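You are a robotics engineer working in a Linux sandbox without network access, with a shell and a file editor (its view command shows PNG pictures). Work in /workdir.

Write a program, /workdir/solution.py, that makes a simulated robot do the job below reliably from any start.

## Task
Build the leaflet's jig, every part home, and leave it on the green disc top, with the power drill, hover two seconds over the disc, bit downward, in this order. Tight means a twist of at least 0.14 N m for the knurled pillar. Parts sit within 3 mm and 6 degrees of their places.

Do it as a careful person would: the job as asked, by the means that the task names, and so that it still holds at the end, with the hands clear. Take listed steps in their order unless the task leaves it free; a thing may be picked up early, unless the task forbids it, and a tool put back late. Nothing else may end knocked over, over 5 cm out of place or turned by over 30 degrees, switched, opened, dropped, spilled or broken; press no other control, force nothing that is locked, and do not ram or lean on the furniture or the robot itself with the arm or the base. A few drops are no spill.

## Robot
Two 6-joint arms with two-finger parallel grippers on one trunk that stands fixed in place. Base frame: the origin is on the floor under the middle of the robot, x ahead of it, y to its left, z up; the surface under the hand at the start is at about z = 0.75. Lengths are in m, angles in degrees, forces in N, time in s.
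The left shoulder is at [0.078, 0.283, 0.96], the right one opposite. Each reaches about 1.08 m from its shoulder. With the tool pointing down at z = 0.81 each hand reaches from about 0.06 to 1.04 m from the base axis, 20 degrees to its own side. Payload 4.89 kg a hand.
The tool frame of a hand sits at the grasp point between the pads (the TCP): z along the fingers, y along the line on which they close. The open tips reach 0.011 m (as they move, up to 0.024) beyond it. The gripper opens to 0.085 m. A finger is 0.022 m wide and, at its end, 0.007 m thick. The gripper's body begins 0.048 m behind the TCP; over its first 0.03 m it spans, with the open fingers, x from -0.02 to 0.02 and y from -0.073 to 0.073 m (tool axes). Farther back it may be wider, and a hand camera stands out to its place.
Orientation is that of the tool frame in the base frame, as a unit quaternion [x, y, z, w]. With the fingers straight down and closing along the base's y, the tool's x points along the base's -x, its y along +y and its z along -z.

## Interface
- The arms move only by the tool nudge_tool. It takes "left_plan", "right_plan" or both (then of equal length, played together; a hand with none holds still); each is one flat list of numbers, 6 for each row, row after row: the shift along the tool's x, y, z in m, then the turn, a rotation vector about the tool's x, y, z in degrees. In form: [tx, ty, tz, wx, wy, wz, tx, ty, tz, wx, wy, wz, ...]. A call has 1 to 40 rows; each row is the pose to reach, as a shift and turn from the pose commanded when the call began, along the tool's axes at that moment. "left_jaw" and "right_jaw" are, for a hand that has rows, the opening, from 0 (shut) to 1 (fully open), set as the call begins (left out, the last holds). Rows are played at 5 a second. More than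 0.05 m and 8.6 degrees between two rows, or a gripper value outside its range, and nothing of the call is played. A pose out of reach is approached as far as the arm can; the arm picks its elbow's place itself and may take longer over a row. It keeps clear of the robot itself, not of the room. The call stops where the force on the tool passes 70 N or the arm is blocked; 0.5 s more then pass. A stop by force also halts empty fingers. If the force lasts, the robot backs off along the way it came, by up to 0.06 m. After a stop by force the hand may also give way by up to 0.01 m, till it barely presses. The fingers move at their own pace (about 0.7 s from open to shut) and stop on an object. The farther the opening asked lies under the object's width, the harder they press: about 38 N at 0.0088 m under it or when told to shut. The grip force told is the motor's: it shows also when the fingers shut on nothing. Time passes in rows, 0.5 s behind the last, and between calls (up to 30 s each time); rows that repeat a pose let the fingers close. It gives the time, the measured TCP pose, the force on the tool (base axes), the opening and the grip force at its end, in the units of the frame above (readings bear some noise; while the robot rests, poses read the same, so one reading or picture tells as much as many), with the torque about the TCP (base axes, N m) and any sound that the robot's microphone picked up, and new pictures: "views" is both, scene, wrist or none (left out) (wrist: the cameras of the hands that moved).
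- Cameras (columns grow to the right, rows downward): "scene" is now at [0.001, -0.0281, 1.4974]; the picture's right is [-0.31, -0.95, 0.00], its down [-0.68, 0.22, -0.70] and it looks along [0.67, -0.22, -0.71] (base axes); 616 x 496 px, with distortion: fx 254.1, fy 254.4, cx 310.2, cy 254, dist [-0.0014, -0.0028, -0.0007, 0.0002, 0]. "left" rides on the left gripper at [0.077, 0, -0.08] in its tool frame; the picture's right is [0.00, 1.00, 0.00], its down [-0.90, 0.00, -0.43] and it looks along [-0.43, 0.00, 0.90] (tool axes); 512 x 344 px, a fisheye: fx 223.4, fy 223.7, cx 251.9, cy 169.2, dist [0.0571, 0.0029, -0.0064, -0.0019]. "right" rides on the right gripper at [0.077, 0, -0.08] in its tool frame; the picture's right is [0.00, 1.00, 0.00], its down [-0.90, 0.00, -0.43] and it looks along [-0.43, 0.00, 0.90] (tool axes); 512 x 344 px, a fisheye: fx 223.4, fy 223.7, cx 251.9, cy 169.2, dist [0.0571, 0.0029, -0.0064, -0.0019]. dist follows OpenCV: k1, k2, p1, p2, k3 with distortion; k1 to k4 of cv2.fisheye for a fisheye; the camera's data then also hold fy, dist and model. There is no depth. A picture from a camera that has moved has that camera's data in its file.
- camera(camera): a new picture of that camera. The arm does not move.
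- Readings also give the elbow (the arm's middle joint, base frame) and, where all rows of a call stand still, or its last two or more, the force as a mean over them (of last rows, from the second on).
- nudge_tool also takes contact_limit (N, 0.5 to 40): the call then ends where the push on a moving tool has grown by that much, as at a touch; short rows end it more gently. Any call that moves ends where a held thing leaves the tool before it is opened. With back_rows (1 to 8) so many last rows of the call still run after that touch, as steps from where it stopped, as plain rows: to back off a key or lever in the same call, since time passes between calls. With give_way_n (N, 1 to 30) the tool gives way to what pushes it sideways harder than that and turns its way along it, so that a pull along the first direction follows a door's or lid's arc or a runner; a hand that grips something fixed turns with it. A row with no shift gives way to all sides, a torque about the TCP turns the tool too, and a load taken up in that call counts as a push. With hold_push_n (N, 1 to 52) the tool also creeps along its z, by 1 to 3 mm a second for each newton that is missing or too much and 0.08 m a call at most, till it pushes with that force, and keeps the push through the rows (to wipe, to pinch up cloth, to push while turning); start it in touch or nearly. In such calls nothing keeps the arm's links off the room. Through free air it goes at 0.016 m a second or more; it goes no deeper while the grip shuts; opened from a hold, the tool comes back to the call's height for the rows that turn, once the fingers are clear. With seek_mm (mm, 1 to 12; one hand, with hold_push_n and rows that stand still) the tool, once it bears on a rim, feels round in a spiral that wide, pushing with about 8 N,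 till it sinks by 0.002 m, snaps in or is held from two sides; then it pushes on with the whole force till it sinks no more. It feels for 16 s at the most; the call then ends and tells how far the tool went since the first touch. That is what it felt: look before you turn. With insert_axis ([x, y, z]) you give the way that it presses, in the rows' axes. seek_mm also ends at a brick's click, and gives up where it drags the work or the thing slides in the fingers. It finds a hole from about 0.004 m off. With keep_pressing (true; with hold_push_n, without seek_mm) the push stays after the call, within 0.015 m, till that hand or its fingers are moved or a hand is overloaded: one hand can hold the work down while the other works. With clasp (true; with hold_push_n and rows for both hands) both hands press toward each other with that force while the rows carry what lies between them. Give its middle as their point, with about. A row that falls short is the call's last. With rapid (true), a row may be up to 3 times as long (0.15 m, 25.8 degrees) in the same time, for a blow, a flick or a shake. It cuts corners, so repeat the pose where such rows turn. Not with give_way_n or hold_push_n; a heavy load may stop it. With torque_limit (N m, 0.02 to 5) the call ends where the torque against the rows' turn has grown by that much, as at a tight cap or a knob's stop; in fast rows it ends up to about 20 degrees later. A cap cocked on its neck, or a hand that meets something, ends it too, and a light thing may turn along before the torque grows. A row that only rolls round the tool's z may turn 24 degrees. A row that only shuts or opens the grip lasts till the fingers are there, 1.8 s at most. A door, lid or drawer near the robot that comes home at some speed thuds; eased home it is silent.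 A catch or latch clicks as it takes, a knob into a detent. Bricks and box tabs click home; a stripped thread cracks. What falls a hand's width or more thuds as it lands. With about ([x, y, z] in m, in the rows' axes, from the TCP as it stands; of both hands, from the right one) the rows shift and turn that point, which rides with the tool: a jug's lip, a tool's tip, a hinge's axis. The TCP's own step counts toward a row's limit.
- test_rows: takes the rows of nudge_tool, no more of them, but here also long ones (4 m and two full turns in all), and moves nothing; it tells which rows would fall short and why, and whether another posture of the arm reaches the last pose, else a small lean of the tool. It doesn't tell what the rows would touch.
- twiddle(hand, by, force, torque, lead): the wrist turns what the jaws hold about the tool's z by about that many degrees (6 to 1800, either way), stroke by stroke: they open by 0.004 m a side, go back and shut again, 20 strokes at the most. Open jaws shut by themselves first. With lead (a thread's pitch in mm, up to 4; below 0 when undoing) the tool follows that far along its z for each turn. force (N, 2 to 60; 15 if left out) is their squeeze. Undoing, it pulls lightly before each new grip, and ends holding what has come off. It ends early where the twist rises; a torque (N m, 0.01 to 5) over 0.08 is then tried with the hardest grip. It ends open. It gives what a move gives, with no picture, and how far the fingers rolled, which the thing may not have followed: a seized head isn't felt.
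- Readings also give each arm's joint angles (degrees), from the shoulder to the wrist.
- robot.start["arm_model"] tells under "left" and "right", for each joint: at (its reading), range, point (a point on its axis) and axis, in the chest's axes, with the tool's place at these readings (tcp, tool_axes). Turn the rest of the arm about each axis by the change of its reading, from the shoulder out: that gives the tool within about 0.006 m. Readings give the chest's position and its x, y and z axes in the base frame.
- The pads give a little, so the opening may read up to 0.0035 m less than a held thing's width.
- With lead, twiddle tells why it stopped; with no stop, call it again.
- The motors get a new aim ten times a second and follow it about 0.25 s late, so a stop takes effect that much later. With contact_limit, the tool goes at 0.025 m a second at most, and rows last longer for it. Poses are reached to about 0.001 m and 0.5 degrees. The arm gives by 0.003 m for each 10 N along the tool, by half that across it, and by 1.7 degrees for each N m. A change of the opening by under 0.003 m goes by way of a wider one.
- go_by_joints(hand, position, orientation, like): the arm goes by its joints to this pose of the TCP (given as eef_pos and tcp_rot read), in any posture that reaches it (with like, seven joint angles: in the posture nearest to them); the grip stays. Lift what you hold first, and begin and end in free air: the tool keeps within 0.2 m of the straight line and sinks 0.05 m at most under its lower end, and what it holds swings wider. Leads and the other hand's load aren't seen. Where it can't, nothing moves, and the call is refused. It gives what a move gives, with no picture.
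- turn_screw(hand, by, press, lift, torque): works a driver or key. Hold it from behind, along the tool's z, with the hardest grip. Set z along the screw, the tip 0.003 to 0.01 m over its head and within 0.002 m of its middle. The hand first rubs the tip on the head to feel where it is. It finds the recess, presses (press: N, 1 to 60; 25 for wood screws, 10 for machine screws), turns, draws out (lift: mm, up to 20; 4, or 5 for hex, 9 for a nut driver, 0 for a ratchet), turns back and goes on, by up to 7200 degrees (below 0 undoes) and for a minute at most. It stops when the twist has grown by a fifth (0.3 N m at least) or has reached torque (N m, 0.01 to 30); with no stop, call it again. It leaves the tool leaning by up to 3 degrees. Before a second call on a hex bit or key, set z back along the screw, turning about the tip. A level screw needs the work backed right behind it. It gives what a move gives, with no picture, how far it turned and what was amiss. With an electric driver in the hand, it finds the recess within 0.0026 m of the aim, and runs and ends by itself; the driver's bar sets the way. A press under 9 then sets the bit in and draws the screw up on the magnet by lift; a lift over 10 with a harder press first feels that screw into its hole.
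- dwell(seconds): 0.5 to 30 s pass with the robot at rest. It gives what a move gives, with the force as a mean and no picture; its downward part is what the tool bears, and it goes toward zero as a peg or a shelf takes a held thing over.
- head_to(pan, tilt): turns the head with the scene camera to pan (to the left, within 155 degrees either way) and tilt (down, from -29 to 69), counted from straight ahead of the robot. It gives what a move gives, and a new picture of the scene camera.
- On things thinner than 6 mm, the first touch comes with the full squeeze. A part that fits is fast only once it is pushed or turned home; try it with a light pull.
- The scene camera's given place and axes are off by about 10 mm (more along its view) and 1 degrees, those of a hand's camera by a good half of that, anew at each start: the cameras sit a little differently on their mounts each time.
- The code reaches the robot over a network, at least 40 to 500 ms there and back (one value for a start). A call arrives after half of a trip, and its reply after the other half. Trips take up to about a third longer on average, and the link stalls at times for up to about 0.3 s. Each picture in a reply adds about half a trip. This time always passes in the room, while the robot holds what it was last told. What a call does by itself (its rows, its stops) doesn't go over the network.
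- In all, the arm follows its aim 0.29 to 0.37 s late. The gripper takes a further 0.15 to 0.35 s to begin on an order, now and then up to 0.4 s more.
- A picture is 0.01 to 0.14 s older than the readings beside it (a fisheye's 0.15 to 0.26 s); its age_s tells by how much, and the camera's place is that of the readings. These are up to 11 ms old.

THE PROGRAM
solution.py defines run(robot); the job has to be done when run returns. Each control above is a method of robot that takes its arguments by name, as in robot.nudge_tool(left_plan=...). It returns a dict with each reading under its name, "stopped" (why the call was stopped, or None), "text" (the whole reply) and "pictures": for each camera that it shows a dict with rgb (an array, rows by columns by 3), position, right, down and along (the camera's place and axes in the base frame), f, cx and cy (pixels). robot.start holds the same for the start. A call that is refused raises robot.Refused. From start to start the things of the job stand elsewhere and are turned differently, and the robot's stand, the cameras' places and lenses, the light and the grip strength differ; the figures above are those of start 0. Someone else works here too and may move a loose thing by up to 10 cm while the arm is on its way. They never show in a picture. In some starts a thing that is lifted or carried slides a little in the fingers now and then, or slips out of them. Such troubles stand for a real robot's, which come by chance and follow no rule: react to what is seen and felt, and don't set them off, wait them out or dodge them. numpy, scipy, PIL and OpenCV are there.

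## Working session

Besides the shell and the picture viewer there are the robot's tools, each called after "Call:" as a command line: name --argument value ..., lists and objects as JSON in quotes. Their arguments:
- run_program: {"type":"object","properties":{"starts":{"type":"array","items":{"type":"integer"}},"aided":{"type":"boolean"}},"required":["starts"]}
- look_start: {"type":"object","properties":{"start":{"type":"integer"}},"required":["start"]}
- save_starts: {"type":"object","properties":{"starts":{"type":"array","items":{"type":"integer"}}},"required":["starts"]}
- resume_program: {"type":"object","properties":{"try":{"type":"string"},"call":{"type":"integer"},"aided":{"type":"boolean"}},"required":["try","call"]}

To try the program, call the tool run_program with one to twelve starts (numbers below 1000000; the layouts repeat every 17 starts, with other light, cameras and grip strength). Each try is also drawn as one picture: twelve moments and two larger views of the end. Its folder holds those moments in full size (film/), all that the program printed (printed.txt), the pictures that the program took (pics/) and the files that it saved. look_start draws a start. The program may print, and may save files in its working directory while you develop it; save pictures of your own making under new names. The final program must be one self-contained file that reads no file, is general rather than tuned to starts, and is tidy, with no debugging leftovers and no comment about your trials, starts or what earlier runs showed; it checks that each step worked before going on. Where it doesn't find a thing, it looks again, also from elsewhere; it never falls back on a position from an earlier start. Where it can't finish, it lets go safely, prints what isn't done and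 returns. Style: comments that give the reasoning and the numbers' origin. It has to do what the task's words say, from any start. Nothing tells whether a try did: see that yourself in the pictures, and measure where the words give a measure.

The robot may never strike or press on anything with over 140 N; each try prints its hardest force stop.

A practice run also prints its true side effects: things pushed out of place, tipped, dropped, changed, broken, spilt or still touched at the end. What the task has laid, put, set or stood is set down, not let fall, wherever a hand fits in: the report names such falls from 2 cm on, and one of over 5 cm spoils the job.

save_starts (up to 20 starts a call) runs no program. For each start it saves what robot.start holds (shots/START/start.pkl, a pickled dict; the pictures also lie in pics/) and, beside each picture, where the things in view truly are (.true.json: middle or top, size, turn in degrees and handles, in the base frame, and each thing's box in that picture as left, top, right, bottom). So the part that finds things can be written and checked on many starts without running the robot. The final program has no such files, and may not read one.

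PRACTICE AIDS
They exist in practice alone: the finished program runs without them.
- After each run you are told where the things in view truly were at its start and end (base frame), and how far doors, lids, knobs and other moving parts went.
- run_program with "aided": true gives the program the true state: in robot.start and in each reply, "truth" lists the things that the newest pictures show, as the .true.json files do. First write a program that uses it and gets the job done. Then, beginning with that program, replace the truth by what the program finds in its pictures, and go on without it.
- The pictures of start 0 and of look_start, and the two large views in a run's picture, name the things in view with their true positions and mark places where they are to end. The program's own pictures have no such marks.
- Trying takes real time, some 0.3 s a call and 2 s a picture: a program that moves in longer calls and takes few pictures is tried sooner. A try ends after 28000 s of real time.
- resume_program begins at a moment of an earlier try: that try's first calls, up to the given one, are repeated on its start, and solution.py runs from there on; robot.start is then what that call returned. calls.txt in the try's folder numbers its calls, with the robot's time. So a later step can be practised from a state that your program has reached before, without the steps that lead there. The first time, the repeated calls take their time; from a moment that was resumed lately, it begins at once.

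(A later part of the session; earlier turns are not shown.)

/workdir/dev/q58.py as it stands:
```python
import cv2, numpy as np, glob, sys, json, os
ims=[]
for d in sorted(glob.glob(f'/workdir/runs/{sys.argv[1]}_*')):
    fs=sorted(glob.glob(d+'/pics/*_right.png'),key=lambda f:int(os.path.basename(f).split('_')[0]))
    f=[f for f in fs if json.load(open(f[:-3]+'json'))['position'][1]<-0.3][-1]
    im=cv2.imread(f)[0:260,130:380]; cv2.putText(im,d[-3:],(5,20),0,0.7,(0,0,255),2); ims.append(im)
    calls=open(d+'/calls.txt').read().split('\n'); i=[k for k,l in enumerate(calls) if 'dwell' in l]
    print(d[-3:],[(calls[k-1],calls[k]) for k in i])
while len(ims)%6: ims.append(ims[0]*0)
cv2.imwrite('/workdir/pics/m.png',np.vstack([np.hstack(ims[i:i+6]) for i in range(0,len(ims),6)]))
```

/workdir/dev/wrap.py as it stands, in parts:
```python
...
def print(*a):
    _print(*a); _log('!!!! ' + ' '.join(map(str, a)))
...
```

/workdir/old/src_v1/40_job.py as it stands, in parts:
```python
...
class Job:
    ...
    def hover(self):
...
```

View /workdir/pics/m.png

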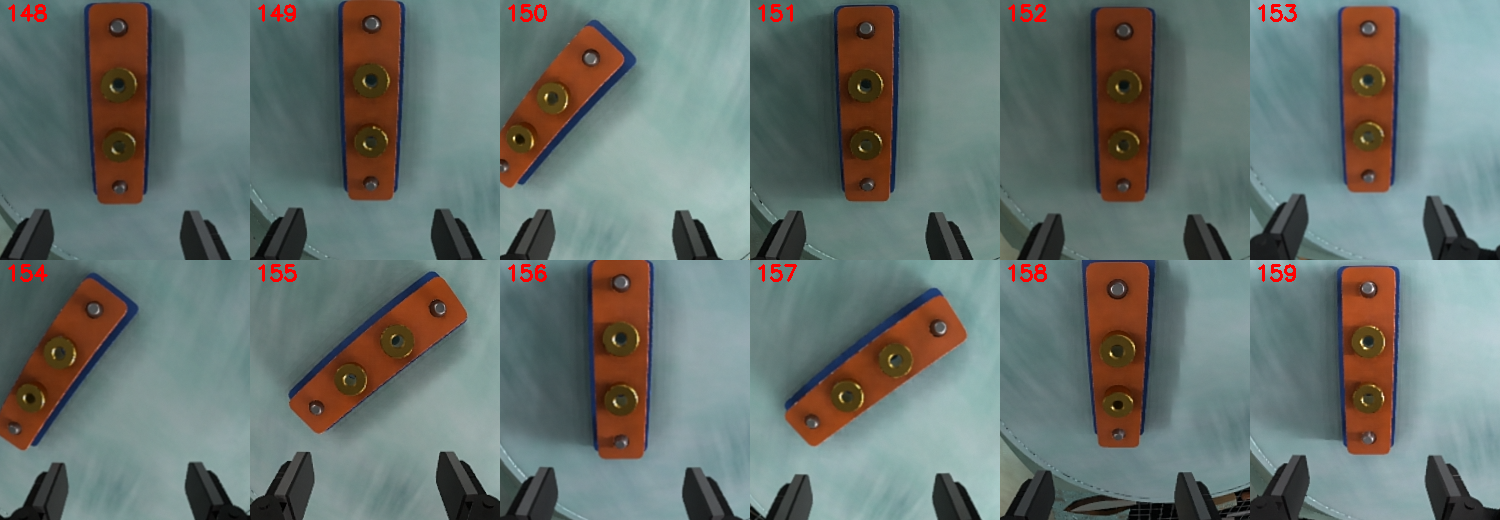

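View /workdir/runs/045_start158/film.png

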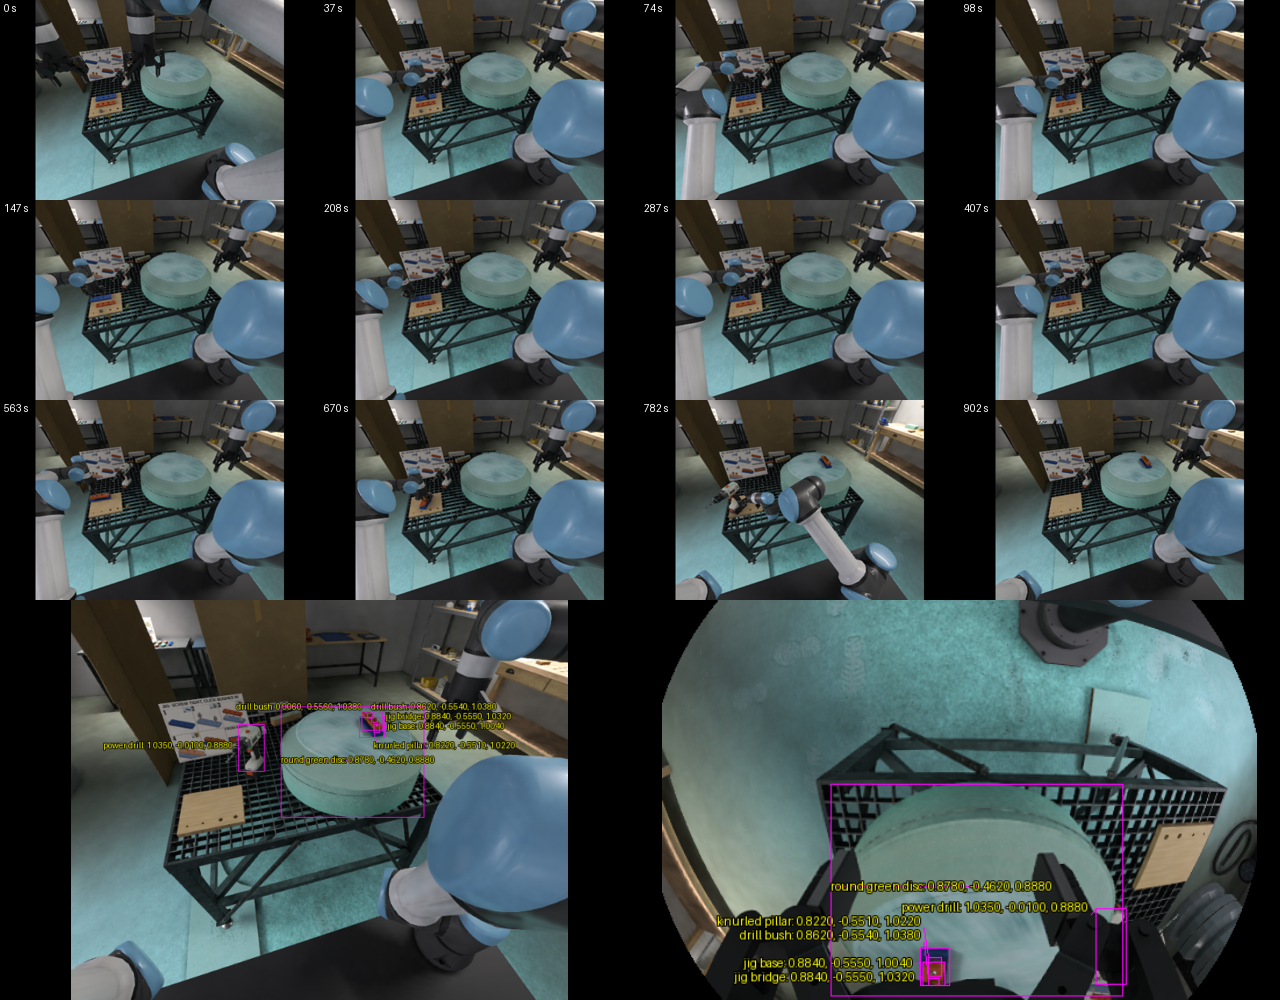

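Call:
run_program --starts '[160,161,162,163,164,165,166,167,168,169,170,171]'

```text
start 160: the program ran to its end; ended at 723 s after 319 calls; force stops 0; side effects: none; picture: runs/046_start160/film.png
truly, at the start (base frame, m): green disc top top [0.754, -0.417, 0.997], turned -2.0 degrees; jig base middle [0.765, 0.21, 0.777], turned -90.0 degrees; jig bridge middle [0.682, 0.21, 0.776], turned -90.0 degrees; knurled pillar middle [0.53, 0.329, 0.771], turned 73.0 degrees; drill bush middle [0.641, 0.039, 0.762], turned -147.0 degrees; knurled pillar middle [0.605, 0.245, 0.78], turned 0.0 degrees; drill bush middle [0.494, 0.125, 0.762], turned -157.0 degrees; power drill middle [0.988, 0.011, 0.888], turned -164.0 degrees; round green disc middle [0.754, -0.417, 0.888], turned -2.0 degrees
truly, at the end (base frame, m): green disc top top [0.754, -0.417, 0.997], turned -2.0 degrees; jig base middle [0.775, -0.504, 1.004], turned -180.0 degrees; jig bridge middle [0.775, -0.503, 1.032], turned -180.0 degrees; knurled pillar middle [0.713, -0.504, 1.022], turned -46.0 degrees; drill bush middle [0.797, -0.503, 1.038], turned 94.0 degrees; drill bush middle [0.753, -0.503, 1.038], turned 23.0 degrees; power drill middle [0.991, 0.008, 0.888], turned -167.0 degrees; round green disc middle [0.754, -0.417, 0.888], turned -2.0 degrees
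truly, parts that move: drill chuck turns from 0 (shut) to 360 (open) degrees: 0 at the start, 0 to 0 on the way, 0 at the end; drill torque collar turns from 0 (shut) to 240 (open) degrees: 240 at the start, 240 to 240 on the way, 240 at the end; drill speed switch slides from 0 (shut) to 12 (open) mm: 0 at the start, 0 to 0 on the way, 0 at the end; battery release button turns from 0 (shut) to 12 (open) degrees: -0 at the start, -0 to -0 on the way, -0 at the end; drill trigger slides from 0 (shut) to 9 (open) mm: -0 at the start, -0 to -0 on the way, -0 at the end; drill direction switch slides from -5 (shut) to 5 (open) mm: 5 at the start, 5 to 5 on the way, 5 at the end

start 161: the program ran to its end; ended at 865 s after 398 calls; force stops 0; side effects: none; picture: runs/046_start161/film.png
truly, at the start (base frame, m): green disc top top [0.836, -0.462, 0.997], turned 0.0 degrees; jig base middle [0.815, 0.16, 0.777], turned -90.0 degrees; jig bridge middle [0.732, 0.16, 0.776], turned -90.0 degrees; knurled pillar middle [0.655, 0.255, 0.78], turned 0.0 degrees; drill bush middle [0.543, 0.099, 0.762], turned 2.0 degrees; knurled pillar middle [0.552, 0.145, 0.771], turned -159.0 degrees; drill bush middle [0.578, -0.082, 0.762], turned 64.0 degrees; power drill middle [1.02, -0.025, 0.888], turned 150.0 degrees; round green disc middle [0.836, -0.462, 0.888], turned 0.0 degrees
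truly, at the end (base frame, m): green disc top top [0.836, -0.462, 0.997], turned 0.0 degrees; jig base middle [0.844, -0.55, 1.004], turned -3.0 degrees; jig bridge middle [0.844, -0.55, 1.032], turned -3.0 degrees; knurled pillar middle [0.782, -0.547, 1.022], turned 125.0 degrees; drill bush middle [0.822, -0.549, 1.038], turned 19.0 degrees; drill bush middle [0.866, -0.552, 1.038], turned 64.0 degrees; power drill middle [1.016, -0.023, 0.888], turned 149.0 degrees; round green disc middle [0.836, -0.462, 0.888], turned 0.0 degrees
truly, parts that move: drill chuck turns from 0 (shut) to 360 (open) degrees: 0 at the start, 0 to 0 on the way, 0 at the end; drill torque collar turns from 0 (shut) to 240 (open) degrees: 240 at the start, 240 to 240 on the way, 240 at the end; drill speed switch slides from 0 (shut) to 12 (open) mm: 0 at the start, 0 to 0 on the way, 0 at the end; drill trigger slides from 0 (shut) to 9 (open) mm: -0 at the start, -0 to -0 on the way, -0 at the end; battery release button turns from 0 (shut) to 12 (open) degrees: -0 at the start, -0 to -0 on the way, -0 at the end; drill direction switch slides from -5 (shut) to 5 (open) mm: 5 at the start, 5 to 5 on the way, 5 at the end
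fit pillar: the base slipped out of the fingers
fit bridge: the bridge slipped out of the fingers

start 162: the program ran to its end; ended at 1037 s after 404 calls; force stops 0; side effects: none; picture: runs/046_start162/film.png
truly, at the start (base frame, m): green disc top top [0.775, -0.36, 0.997], turned 3.0 degrees; jig base middle [0.765, 0.26, 0.777], turned -90.0 degrees; jig bridge middle [0.682, 0.26, 0.776], turned -90.0 degrees; knurled pillar middle [0.605, 0.355, 0.78], turned 0.0 degrees; drill bush middle [0.546, 0.061, 0.762], turned -2.0 degrees; knurled pillar middle [0.605, 0.295, 0.78], turned 0.0 degrees; drill bush middle [0.505, 0.187, 0.762], turned -106.0 degrees; power drill middle [0.956, 0.083, 0.888], turned -164.0 degrees; round green disc middle [0.775, -0.36, 0.888], turned 3.0 degrees
truly, at the end (base frame, m): green disc top top [0.775, -0.36, 0.997], turned 3.0 degrees; jig base middle [0.797, -0.446, 1.004], turned 5.0 degrees; jig bridge middle [0.797, -0.446, 1.032], turned 5.0 degrees; knurled pillar middle [0.859, -0.441, 1.022], turned 66.0 degrees; drill bush middle [0.819, -0.444, 1.038], turned -153.0 degrees; knurled pillar middle [0.735, -0.452, 1.022], turned -166.0 degrees; drill bush middle [0.775, -0.448, 1.038], turned -108.0 degrees; power drill middle [0.957, 0.089, 0.888], turned -165.0 degrees; round green disc middle [0.775, -0.36, 0.888], turned 3.0 degrees
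truly, parts that move: drill chuck turns from 0 (shut) to 360 (open) degrees: 0 at the start, 0 to 0 on the way, 0 at the end; drill torque collar turns from 0 (shut) to 240 (open) degrees: 240 at the start, 240 to 240 on the way, 240 at the end; drill speed switch slides from 0 (shut) to 12 (open) mm: 0 at the start, 0 to 0 on the way, 0 at the end; drill trigger slides from 0 (shut) to 9 (open) mm: -0 at the start, -0 to -0 on the way, -0 at the end; battery release button turns from 0 (shut) to 12 (open) degrees: -0 at the start, -0 to -0 on the way, -0 at the end; drill direction switch slides from -5 (shut) to 5 (open) mm: 5 at the start, 5 to 5 on the way, 5 at the end
fit bush: the bush jams on its way in
fit bush: the bush 1 slipped out of the fingers
jig to disc: the base slipped out of the fingers

start 163: the program ran to its end; ended at 792 s after 342 calls; force stops 0; side effects: none; picture: runs/046_start163/film.png
truly, at the start (base frame, m): green disc top top [0.764, -0.382, 0.997], turned 1.0 degrees; jig base middle [0.765, 0.26, 0.777], turned -90.0 degrees; jig bridge middle [0.682, 0.26, 0.776], turned -90.0 degrees; knurled pillar middle [0.514, 0.24, 0.771], turned 105.0 degrees; drill bush middle [0.529, 0.07, 0.762], turned -48.0 degrees; knurled pillar middle [0.605, 0.295, 0.78], turned 0.0 degrees; drill bush middle [0.505, 0.356, 0.762], turned 32.0 degrees; power drill middle [0.951, 0.043, 0.888], turned 161.0 degrees; round green disc middle [0.764, -0.382, 0.888], turned 1.0 degrees
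truly, at the end (base frame, m): green disc top top [0.764, -0.382, 0.997], turned 1.0 degrees; jig base middle [0.772, -0.476, 1.004], turned -178.0 degrees; jig bridge middle [0.772, -0.476, 1.032], turned -177.0 degrees; knurled pillar middle [0.71, -0.478, 1.022], turned -15.0 degrees; drill bush middle [0.75, -0.477, 1.038], turned 134.0 degrees; drill bush middle [0.794, -0.475, 1.038], turned -155.0 degrees; power drill middle [0.951, 0.043, 0.888], turned 161.0 degrees; round green disc middle [0.764, -0.382, 0.888], turned 1.0 degrees
truly, parts that move: drill chuck turns from 0 (shut) to 360 (open) degrees: 0 at the start, 0 to 0 on the way, 0 at the end; drill torque collar turns from 0 (shut) to 240 (open) degrees: 240 at the start, 240 to 240 on the way, 240 at the end; drill speed switch slides from 0 (shut) to 12 (open) mm: 0 at the start, 0 to 0 on the way, 0 at the end; drill trigger slides from 0 (shut) to 9 (open) mm: -0 at the start, -0 to -0 on the way, -0 at the end; battery release button turns from 0 (shut) to 12 (open) degrees: -0 at the start, -0 to -0 on the way, -0 at the end; drill direction switch slides from -5 (shut) to 5 (open) mm: 5 at the start, 5 to 5 on the way, 5 at the end
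fit pillar: the pillar 1 slipped out of the fingers

start 164: the program ran to its end; ended at 861 s after 363 calls; force stops 0; side effects: none; picture: runs/046_start164/film.png
truly, at the start (base frame, m): green disc top top [0.756, -0.433, 0.997], turned 2.0 degrees; jig base middle [0.765, 0.26, 0.777], turned -90.0 degrees; jig bridge middle [0.682, 0.26, 0.776], turned -90.0 degrees; knurled pillar middle [0.489, 0.335, 0.771], turned -150.0 degrees; drill bush middle [0.527, 0.142, 0.762], turned 80.0 degrees; knurled pillar middle [0.511, 0.402, 0.771], turned 26.0 degrees; drill bush middle [0.5, 0.193, 0.762], turned -101.0 degrees; power drill middle [0.918, 0.062, 0.888], turned 176.0 degrees; round green disc middle [0.757, -0.433, 0.888], turned 2.0 degrees
truly, at the end (base frame, m): green disc top top [0.756, -0.433, 0.997], turned 2.0 degrees; jig base middle [0.764, -0.515, 1.004], turned -1.0 degrees; jig bridge middle [0.764, -0.515, 1.032], turned -1.0 degrees; knurled pillar middle [0.702, -0.514, 1.022], turned -28.0 degrees; drill bush middle [0.742, -0.515, 1.038], turned 111.0 degrees; drill bush middle [0.786, -0.515, 1.038], turned -167.0 degrees; power drill middle [0.918, 0.062, 0.888], turned 177.0 degrees; round green disc middle [0.757, -0.433, 0.888], turned 2.0 degrees
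truly, parts that move: drill chuck turns from 0 (shut) to 360 (open) degrees: 0 at the start, 0 to 0 on the way, 0 at the end; drill torque collar turns from 0 (shut) to 240 (open) degrees: 240 at the start, 240 to 240 on the way, 240 at the end; drill speed switch slides from 0 (shut) to 12 (open) mm: 0 at the start, 0 to 0 on the way, 0 at the end; drill trigger slides from 0 (shut) to 9 (open) mm: -0 at the start, -0 to -0 on the way, -0 at the end; battery release button turns from 0 (shut) to 12 (open) degrees: -0 at the start, -0 to -0 on the way, -0 at the end; drill direction switch slides from -5 (shut) to 5 (open) mm: 5 at the start, 5 to 5 on the way, 5 at the end
fit bush: the bush 1 slipped out of the fingers
jig to disc: the base slipped out of the fingers

start 165: the program ran to its end; ended at 789 s after 358 calls; force stops 0; side effects: none; picture: runs/046_start165/film.png
truly, at the start (base frame, m): green disc top top [0.768, -0.463, 0.997], turned 5.0 degrees; jig base middle [0.765, 0.21, 0.777], turned -90.0 degrees; jig bridge middle [0.682, 0.21, 0.776], turned -90.0 degrees; knurled pillar middle [0.503, 0.338, 0.771], turned 106.0 degrees; drill bush middle [0.605, 0.175, 0.77], turned 0.0 degrees; knurled pillar middle [0.501, 0.27, 0.771], turned -58.0 degrees; drill bush middle [0.526, 0.155, 0.762], turned 54.0 degrees; power drill middle [0.934, 0.031, 0.888], turned -176.0 degrees; round green disc middle [0.769, -0.463, 0.888], turned 5.0 degrees
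truly, at the end (base frame, m): green disc top top [0.768, -0.463, 0.997], turned 5.0 degrees; jig base middle [0.768, -0.554, 1.004], turned -4.0 degrees; jig bridge middle [0.768, -0.553, 1.032], turned -4.0 degrees; drill bush middle [0.746, -0.551, 1.038], turned -4.0 degrees; knurled pillar middle [0.706, -0.549, 1.022], turned 58.0 degrees; drill bush middle [0.79, -0.554, 1.038], turned 50.0 degrees; power drill middle [0.931, 0.03, 0.888], turned -176.0 degrees; round green disc middle [0.769, -0.463, 0.888], turned 5.0 degrees
truly, parts that move: drill chuck turns from 0 (shut) to 360 (open) degrees: 0 at the start, 0 to 0 on the way, 0 at the end; drill torque collar turns from 0 (shut) to 240 (open) degrees: 240 at the start, 240 to 240 on the way, 240 at the end; drill speed switch slides from 0 (shut) to 12 (open) mm: 0 at the start, 0 to 0 on the way, 0 at the end; drill trigger slides from 0 (shut) to 9 (open) mm: -0 at the start, -0 to -0 on the way, -0 at the end; battery release button turns from 0 (shut) to 12 (open) degrees: -0 at the start, -0 to -0 on the way, -0 at the end; drill direction switch slides from -5 (shut) to 5 (open) mm: 5 at the start, 5 to 5 on the way, 5 at the end

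start 166: the program ran to its end; ended at 813 s after 340 calls; force stops 0; side effects: none; picture: runs/046_start166/film.png
truly, at the start (base frame, m): green disc top top [0.765, -0.35, 0.997], turned 0.0 degrees; jig base middle [0.765, 0.31, 0.777], turned -90.0 degrees; jig bridge middle [0.682, 0.31, 0.776], turned -90.0 degrees; knurled pillar middle [0.605, 0.405, 0.78], turned 0.0 degrees; drill bush middle [0.565, 0.117, 0.762], turned -20.0 degrees; knurled pillar middle [0.524, 0.328, 0.771], turned -4.0 degrees; drill bush middle [0.523, 0.28, 0.762], turned -147.0 degrees; power drill middle [0.976, 0.104, 0.888], turned 147.0 degrees; round green disc middle [0.766, -0.35, 0.888], turned 0.0 degrees
truly, at the end (base frame, m): green disc top top [0.765, -0.35, 0.997], turned 0.0 degrees; jig base middle [0.788, -0.438, 1.004], turned 5.0 degrees; jig bridge middle [0.788, -0.438, 1.032], turned 5.0 degrees; knurled pillar middle [0.727, -0.444, 1.022], turned 136.0 degrees; drill bush middle [0.81, -0.436, 1.038], turned -17.0 degrees; knurled pillar middle [0.85, -0.432, 1.022], turned 116.0 degrees; drill bush middle [0.766, -0.44, 1.038], turned -154.0 degrees; power drill middle [0.972, 0.108, 0.888], turned 147.0 degrees; round green disc middle [0.766, -0.35, 0.888], turned 0.0 degrees
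truly, parts that move: drill chuck turns from 0 (shut) to 360 (open) degrees: 0 at the start, 0 to 0 on the way, 0 at the end; drill torque collar turns from 0 (shut) to 240 (open) degrees: 240 at the start, 240 to 240 on the way, 240 at the end; drill speed switch slides from 0 (shut) to 12 (open) mm: 0 at the start, 0 to 0 on the way, 0 at the end; drill trigger slides from 0 (shut) to 9 (open) mm: -0 at the start, -0 to -0 on the way, -0 at the end; battery release button turns from 0 (shut) to 12 (open) degrees: -0 at the start, -0 to -0 on the way, -0 at the end; drill direction switch slides from -5 (shut) to 5 (open) mm: 5 at the start, 5 to 5 on the way, 5 at the end

start 167: the program ran to its end; ended at 903 s after 376 calls; force stops 0; side effects: none; picture: runs/046_start167/film.png
truly, at the start (base frame, m): green disc top top [0.831, -0.414, 0.997], turned 0.0 degrees; jig base middle [0.815, 0.26, 0.777], turned -90.0 degrees; jig bridge middle [0.732, 0.26, 0.776], turned -90.0 degrees; knurled pillar middle [0.655, 0.355, 0.78], turned 0.0 degrees; drill bush middle [0.573, 0.27, 0.762], turned 156.0 degrees; knurled pillar middle [0.655, 0.295, 0.78], turned 0.0 degrees; drill bush middle [0.581, 0.127, 0.762], turned 143.0 degrees; power drill middle [0.856, 0.017, 0.888], turned 147.0 degrees; round green disc middle [0.832, -0.414, 0.888], turned 0.0 degrees
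truly, at the end (base frame, m): green disc top top [0.831, -0.414, 0.997], turned 0.0 degrees; jig base middle [0.85, -0.515, 1.004], turned -1.0 degrees; jig bridge middle [0.849, -0.515, 1.032], turned -1.0 degrees; drill bush middle [0.827, -0.514, 1.038], turned 157.0 degrees; knurled pillar middle [0.788, -0.514, 1.022], turned -171.0 degrees; drill bush middle [0.871, -0.515, 1.038], turned 158.0 degrees; power drill middle [0.854, 0.019, 0.888], turned 147.0 degrees; round green disc middle [0.832, -0.414, 0.888], turned 0.0 degrees
truly, parts that move: drill chuck turns from 0 (shut) to 360 (open) degrees: 0 at the start, 0 to 0 on the way, 0 at the end; drill torque collar turns from 0 (shut) to 240 (open) degrees: 240 at the start, 240 to 240 on the way, 240 at the end; drill speed switch slides from 0 (shut) to 12 (open) mm: 0 at the start, 0 to 0 on the way, 0 at the end; drill trigger slides from 0 (shut) to 9 (open) mm: -0 at the start, -0 to -0 on the way, -0 at the end; battery release button turns from 0 (shut) to 12 (open) degrees: -0 at the start, -0 to -0 on the way, -0 at the end; drill direction switch slides from -5 (shut) to 5 (open) mm: 5 at the start, 5 to 5 on the way, 5 at the end
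fit pillar: the pillar 1 slipped out of the fingers
fit bridge: the bridge slipped out of the fingers

start 168: the program ran to its end; ended at 710 s after 325 calls; force stops 0; side effects: none; picture: runs/046_start168/film.png
truly, at the start (base frame, m): green disc top top [0.757, -0.474, 0.997], turned 2.0 degrees; jig base middle [0.765, 0.21, 0.777], turned -90.0 degrees; jig bridge middle [0.682, 0.21, 0.776], turned -90.0 degrees; knurled pillar middle [0.503, 0.287, 0.771], turned 108.0 degrees; drill bush middle [0.533, 0.223, 0.762], turned 114.0 degrees; knurled pillar middle [0.605, 0.245, 0.78], turned 0.0 degrees; drill bush middle [0.501, -0.046, 0.762], turned 50.0 degrees; power drill middle [0.866, -0.059, 0.888], turned 177.0 degrees; round green disc middle [0.757, -0.474, 0.888], turned 2.0 degrees
truly, at the end (base frame, m): green disc top top [0.757, -0.474, 0.997], turned 2.0 degrees; jig base middle [0.764, -0.559, 1.004], turned -4.0 degrees; jig bridge middle [0.763, -0.559, 1.032], turned -4.0 degrees; drill bush middle [0.742, -0.557, 1.038], turned 108.0 degrees; knurled pillar middle [0.702, -0.555, 1.022], turned 122.0 degrees; drill bush middle [0.785, -0.561, 1.038], turned 46.0 degrees; power drill middle [0.866, -0.061, 0.888], turned 176.0 degrees; round green disc middle [0.757, -0.474, 0.888], turned 2.0 degrees
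truly, parts that move: drill chuck turns from 0 (shut) to 360 (open) degrees: 0 at the start, 0 to 0 on the way, 0 at the end; drill torque collar turns from 0 (shut) to 240 (open) degrees: 240 at the start, 240 to 240 on the way, 240 at the end; drill speed switch slides from 0 (shut) to 12 (open) mm: 0 at the start, 0 to 0 on the way, 0 at the end; drill trigger slides from 0 (shut) to 9 (open) mm: -0 at the start, -0 to -0 on the way, -0 at the end; battery release button turns from 0 (shut) to 12 (open) degrees: -0 at the start, -0 to -0 on the way, -0 at the end; drill direction switch slides from -5 (shut) to 5 (open) mm: 5 at the start, 5 to 5 on the way, 5 at the end

start 169: the program ran to its end; ended at 745 s after 325 calls; force stops 0; side effects: none; picture: runs/046_start169/film.png
truly, at the start (base frame, m): green disc top top [0.731, -0.406, 0.997], turned -4.0 degrees; jig base middle [0.715, 0.26, 0.777], turned -90.0 degrees; jig bridge middle [0.632, 0.26, 0.776], turned -90.0 degrees; knurled pillar middle [0.457, 0.247, 0.771], turned 10.0 degrees; drill bush middle [0.458, 0.086, 0.762], turned 87.0 degrees; knurled pillar middle [0.555, 0.295, 0.78], turned 0.0 degrees; drill bush middle [0.446, 0.295, 0.762], turned 72.0 degrees; power drill middle [0.925, 0.015, 0.888], turned 174.0 degrees; round green disc middle [0.731, -0.406, 0.888], turned -4.0 degrees
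truly, at the end (base frame, m): green disc top top [0.731, -0.406, 0.997], turned -4.0 degrees; jig base middle [0.736, -0.491, 1.004], turned -179.0 degrees; jig bridge middle [0.736, -0.491, 1.032], turned -179.0 degrees; knurled pillar middle [0.674, -0.492, 1.022], turned -51.0 degrees; drill bush middle [0.714, -0.491, 1.038], turned -111.0 degrees; drill bush middle [0.758, -0.49, 1.038], turned -111.0 degrees; power drill middle [0.923, 0.016, 0.888], turned 173.0 degrees; round green disc middle [0.731, -0.406, 0.888], turned -4.0 degrees
truly, parts that move: drill chuck turns from 0 (shut) to 360 (open) degrees: 0 at the start, 0 to 0 on the way, -0 at the end; drill torque collar turns from 0 (shut) to 240 (open) degrees: 240 at the start, 240 to 240 on the way, 240 at the end; drill speed switch slides from 0 (shut) to 12 (open) mm: 0 at the start, 0 to 0 on the way, 0 at the end; battery release button turns from 0 (shut) to 12 (open) degrees: -0 at the start, -0 to -0 on the way, -0 at the end; drill trigger slides from 0 (shut) to 9 (open) mm: -0 at the start, -0 to -0 on the way, -0 at the end; drill direction switch slides from -5 (shut) to 5 (open) mm: 5 at the start, 5 to 5 on the way, 5 at the end

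start 170: the program ran to its end; ended at 869 s after 375 calls; force stops 0; side effects: none; picture: runs/046_start170/film.png
truly, at the start (base frame, m): green disc top top [0.735, -0.425, 0.997], turned -1.0 degrees; jig base middle [0.715, 0.26, 0.777], turned -90.0 degrees; jig bridge middle [0.632, 0.26, 0.776], turned -90.0 degrees; knurled pillar middle [0.555, 0.355, 0.78], turned 0.0 degrees; drill bush middle [0.521, 0.032, 0.762], turned 64.0 degrees; knurled pillar middle [0.463, 0.342, 0.771], turned 148.0 degrees; drill bush middle [0.448, 0.207, 0.762], turned -125.0 degrees; power drill middle [0.861, 0.141, 0.888], turned 173.0 degrees; round green disc middle [0.736, -0.425, 0.888], turned -1.0 degrees
truly, at the end (base frame, m): green disc top top [0.735, -0.425, 0.997], turned -1.0 degrees; jig base middle [0.737, -0.515, 1.004], turned -1.0 degrees; jig bridge middle [0.737, -0.515, 1.032], turned -1.0 degrees; knurled pillar middle [0.675, -0.514, 1.022], turned 128.0 degrees; drill bush middle [0.759, -0.515, 1.038], turned 66.0 degrees; drill bush middle [0.715, -0.515, 1.038], turned -112.0 degrees; power drill middle [0.86, 0.142, 0.888], turned 173.0 degrees; round green disc middle [0.736, -0.425, 0.888], turned -1.0 degrees
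truly, parts that move: drill chuck turns from 0 (shut) to 360 (open) degrees: 0 at the start, 0 to 0 on the way, 0 at the end; drill torque collar turns from 0 (shut) to 240 (open) degrees: 240 at the start, 240 to 240 on the way, 240 at the end; drill speed switch slides from 0 (shut) to 12 (open) mm: 0 at the start, 0 to 0 on the way, 0 at the end; drill trigger slides from 0 (shut) to 9 (open) mm: -0 at the start, -0 to -0 on the way, -0 at the end; battery release button turns from 0 (shut) to 12 (open) degrees: -0 at the start, -0 to -0 on the way, -0 at the end; drill direction switch slides from -5 (shut) to 5 (open) mm: 5 at the start, 5 to 5 on the way, 5 at the end
fit bridge: there is no room to grip the bridge

start 171: the program ran to its end; ended at 725 s after 323 calls; force stops 0; side effects: none; picture: runs/046_start171/film.png
truly, at the start (base frame, m): green disc top top [0.822, -0.344, 0.997], turned 1.0 degrees; jig base middle [0.815, 0.26, 0.777], turned -90.0 degrees; jig bridge middle [0.732, 0.26, 0.776], turned -90.0 degrees; knurled pillar middle [0.542, 0.134, 0.771], turned -170.0 degrees; drill bush middle [0.544, 0.301, 0.762], turned 20.0 degrees; knurled pillar middle [0.538, 0.374, 0.771], turned 143.0 degrees; drill bush middle [0.655, 0.165, 0.77], turned 0.0 degrees; power drill middle [0.978, 0.063, 0.888], turned 176.0 degrees; round green disc middle [0.823, -0.344, 0.888], turned 1.0 degrees
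truly, at the end (base frame, m): green disc top top [0.822, -0.344, 0.997], turned 1.0 degrees; jig base middle [0.84, -0.435, 1.004], turned 5.0 degrees; jig bridge middle [0.84, -0.436, 1.032], turned 5.0 degrees; drill bush middle [0.862, -0.434, 1.038], turned 27.0 degrees; knurled pillar middle [0.778, -0.441, 1.022], turned -90.0 degrees; drill bush middle [0.818, -0.438, 1.038], turned 6.0 degrees; power drill middle [0.972, 0.066, 0.888], turned 175.0 degrees; round green disc middle [0.823, -0.344, 0.888], turned 1.0 degrees
truly, parts that move: drill chuck turns from 0 (shut) to 360 (open) degrees: 0 at the start, 0 to 0 on the way, 0 at the end; drill torque collar turns from 0 (shut) to 240 (open) degrees: 240 at the start, 240 to 240 on the way, 240 at the end; drill speed switch slides from 0 (shut) to 12 (open) mm: 0 at the start, 0 to 0 on the way, 0 at the end; drill trigger slides from 0 (shut) to 9 (open) mm: -0 at the start, -0 to -0 on the way, -0 at the end; battery release button turns from 0 (shut) to 12 (open) degrees: -0 at the start, -0 to -0 on the way, -0 at the end; drill direction switch slides from -5 (shut) to 5 (open) mm: 5 at the start, 5 to 5 on the way, 5 at the end
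```

```bash
cd /workdir && python3 dev/q58.py 046 && cp pics/m.png pics/jigs46.png; cat runs/04[56]_*/printed.txt | sed 's/ [12] / /; s/ [12]$//' | sort | uniq -c; echo "tries with a slip: $(grep -l 'slipped' runs/04[56]_*/printed.txt | wc -l)"; ls runs/046_start160/film | head -20; cmp solution.py old/solution_045.py && echo same; grep -n -E "open\(|pickle|truth|imwrite|\.save|start [0-9]|trial" solution.py; grep -n "print(" solution.py
```

```text
160 [('293 646.7 s nudge_tool', '294 650.3 s dwell')]
161 [('367 774.7 s nudge_tool', '368 778.3 s dwell')]
162 [('372 943.2 s nudge_tool', '373 947.2 s dwell')]
163 [('314 712.9 s nudge_tool', '315 716.5 s dwell')]
164 [('333 771.9 s nudge_tool', '334 775.8 s dwell')]
165 [('330 710.7 s nudge_tool', '331 714.3 s dwell')]
166 [('312 729.8 s nudge_tool', '313 733.6 s dwell')]
167 [('347 820.8 s nudge_tool', '348 824.6 s dwell')]
168 [('297 632.8 s nudge_tool', '298 636.3 s dwell')]
169 [('296 660.8 s nudge_tool', '297 664.4 s dwell')]
170 [('347 787.7 s nudge_tool', '348 791.4 s dwell')]
171 [('295 650.5 s nudge_tool', '296 654.1 s dwell')]
      2 fit bridge: the bridge slipped out of the fingers
      4 fit bridge: there is no room to grip the bridge
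      1 fit bush: the bush jams on its way in
      6 fit bush: the bush slipped out of the fingers
      1 fit bush: the fingers missed the bush
      1 fit pillar: the base met something on its way
      1 fit pillar: the base slipped out of the fingers
      6 fit pillar: the pillar slipped out of the fingers
      1 jig to disc: the base shifted in the fingers
      2 jig to disc: the base slipped out of the fingers
tries with a slip: 9
00_0s.png
01_21s.png
02_54s.png
03_96s.png
04_126s.png
05_159s.png
06_201s.png
07_266s.png
08_330s.png
09_469s.png
10_588s.png
11_723s.png
same
1338:                print(f"{step.__name__.replace('_', ' ')}: {why}")
1355:                    print(f"drawing back: {why}")
2038:        print("Not done:", ", ".join(step[0].__name__.replace("_", " ") for step in steps))
```

View /workdir/pics/jigs46.png

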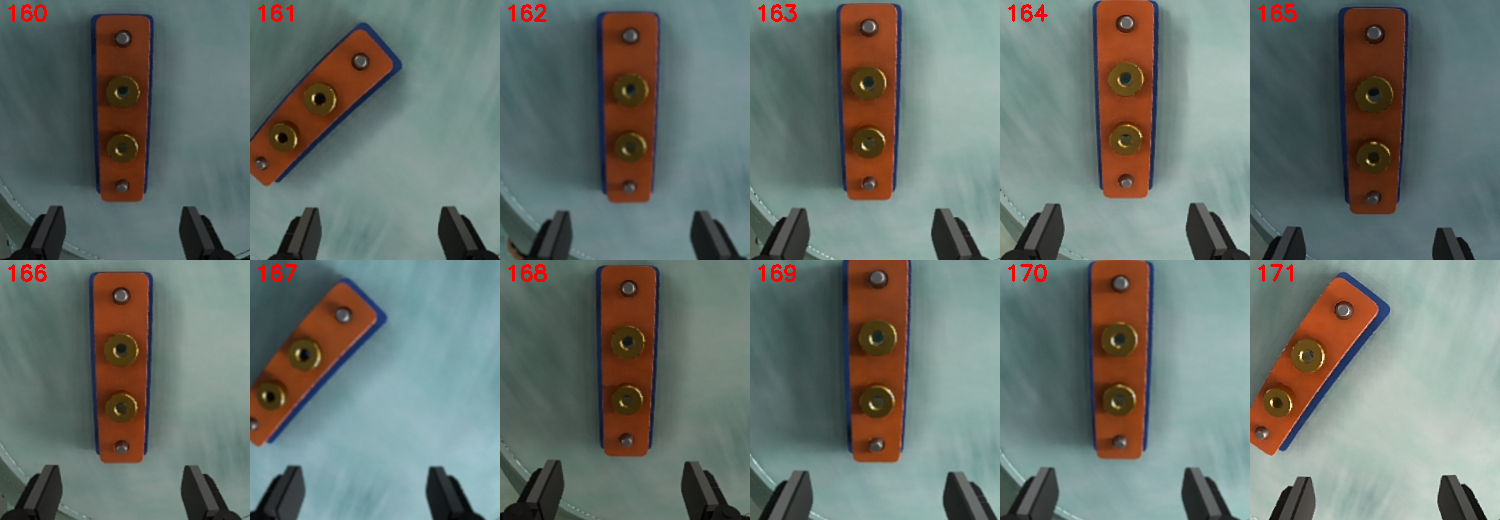

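```bash
cd /workdir && python3 - <<'E'
import glob,os,re,cv2,numpy as np
ims=[]
for d in sorted(glob.glob('runs/04[56]_*')):
    c=[l.split() for l in open(d+'/calls.txt') if l.strip() and l.split()[0].isdigit()]
    k=[i for i,l in enumerate(c) if 'dwell' in l][0]; t0,t1=float(c[k-1][1]),float(c[k][1])
    for f in glob.glob(d+'/film/*s.png'):
        t=int(re.search(r'_(\d+)s',os.path.basename(f))[1])
        if t0-3.5<=t<=t1+1:
            print(f,t0,t1); im=cv2.imread(f); cv2.putText(im,f'{d[-3:]} {t}s',(5,25),0,0.8,(0,0,255),2); ims.append(im)
if ims: cv2.imwrite('pics/hover.png',np.hstack(ims[:3]))
print(len(ims))
E
```

```text
runs/045_start154/film/10_797s.png 799.0 802.8
runs/046_start166/film/10_727s.png 729.8 733.6
2
```

View /workdir/pics/hover.png

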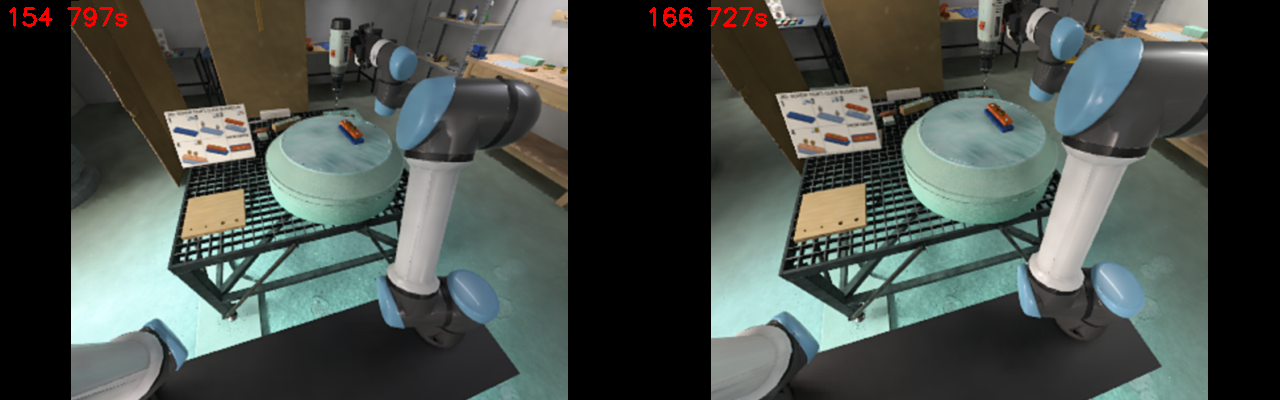

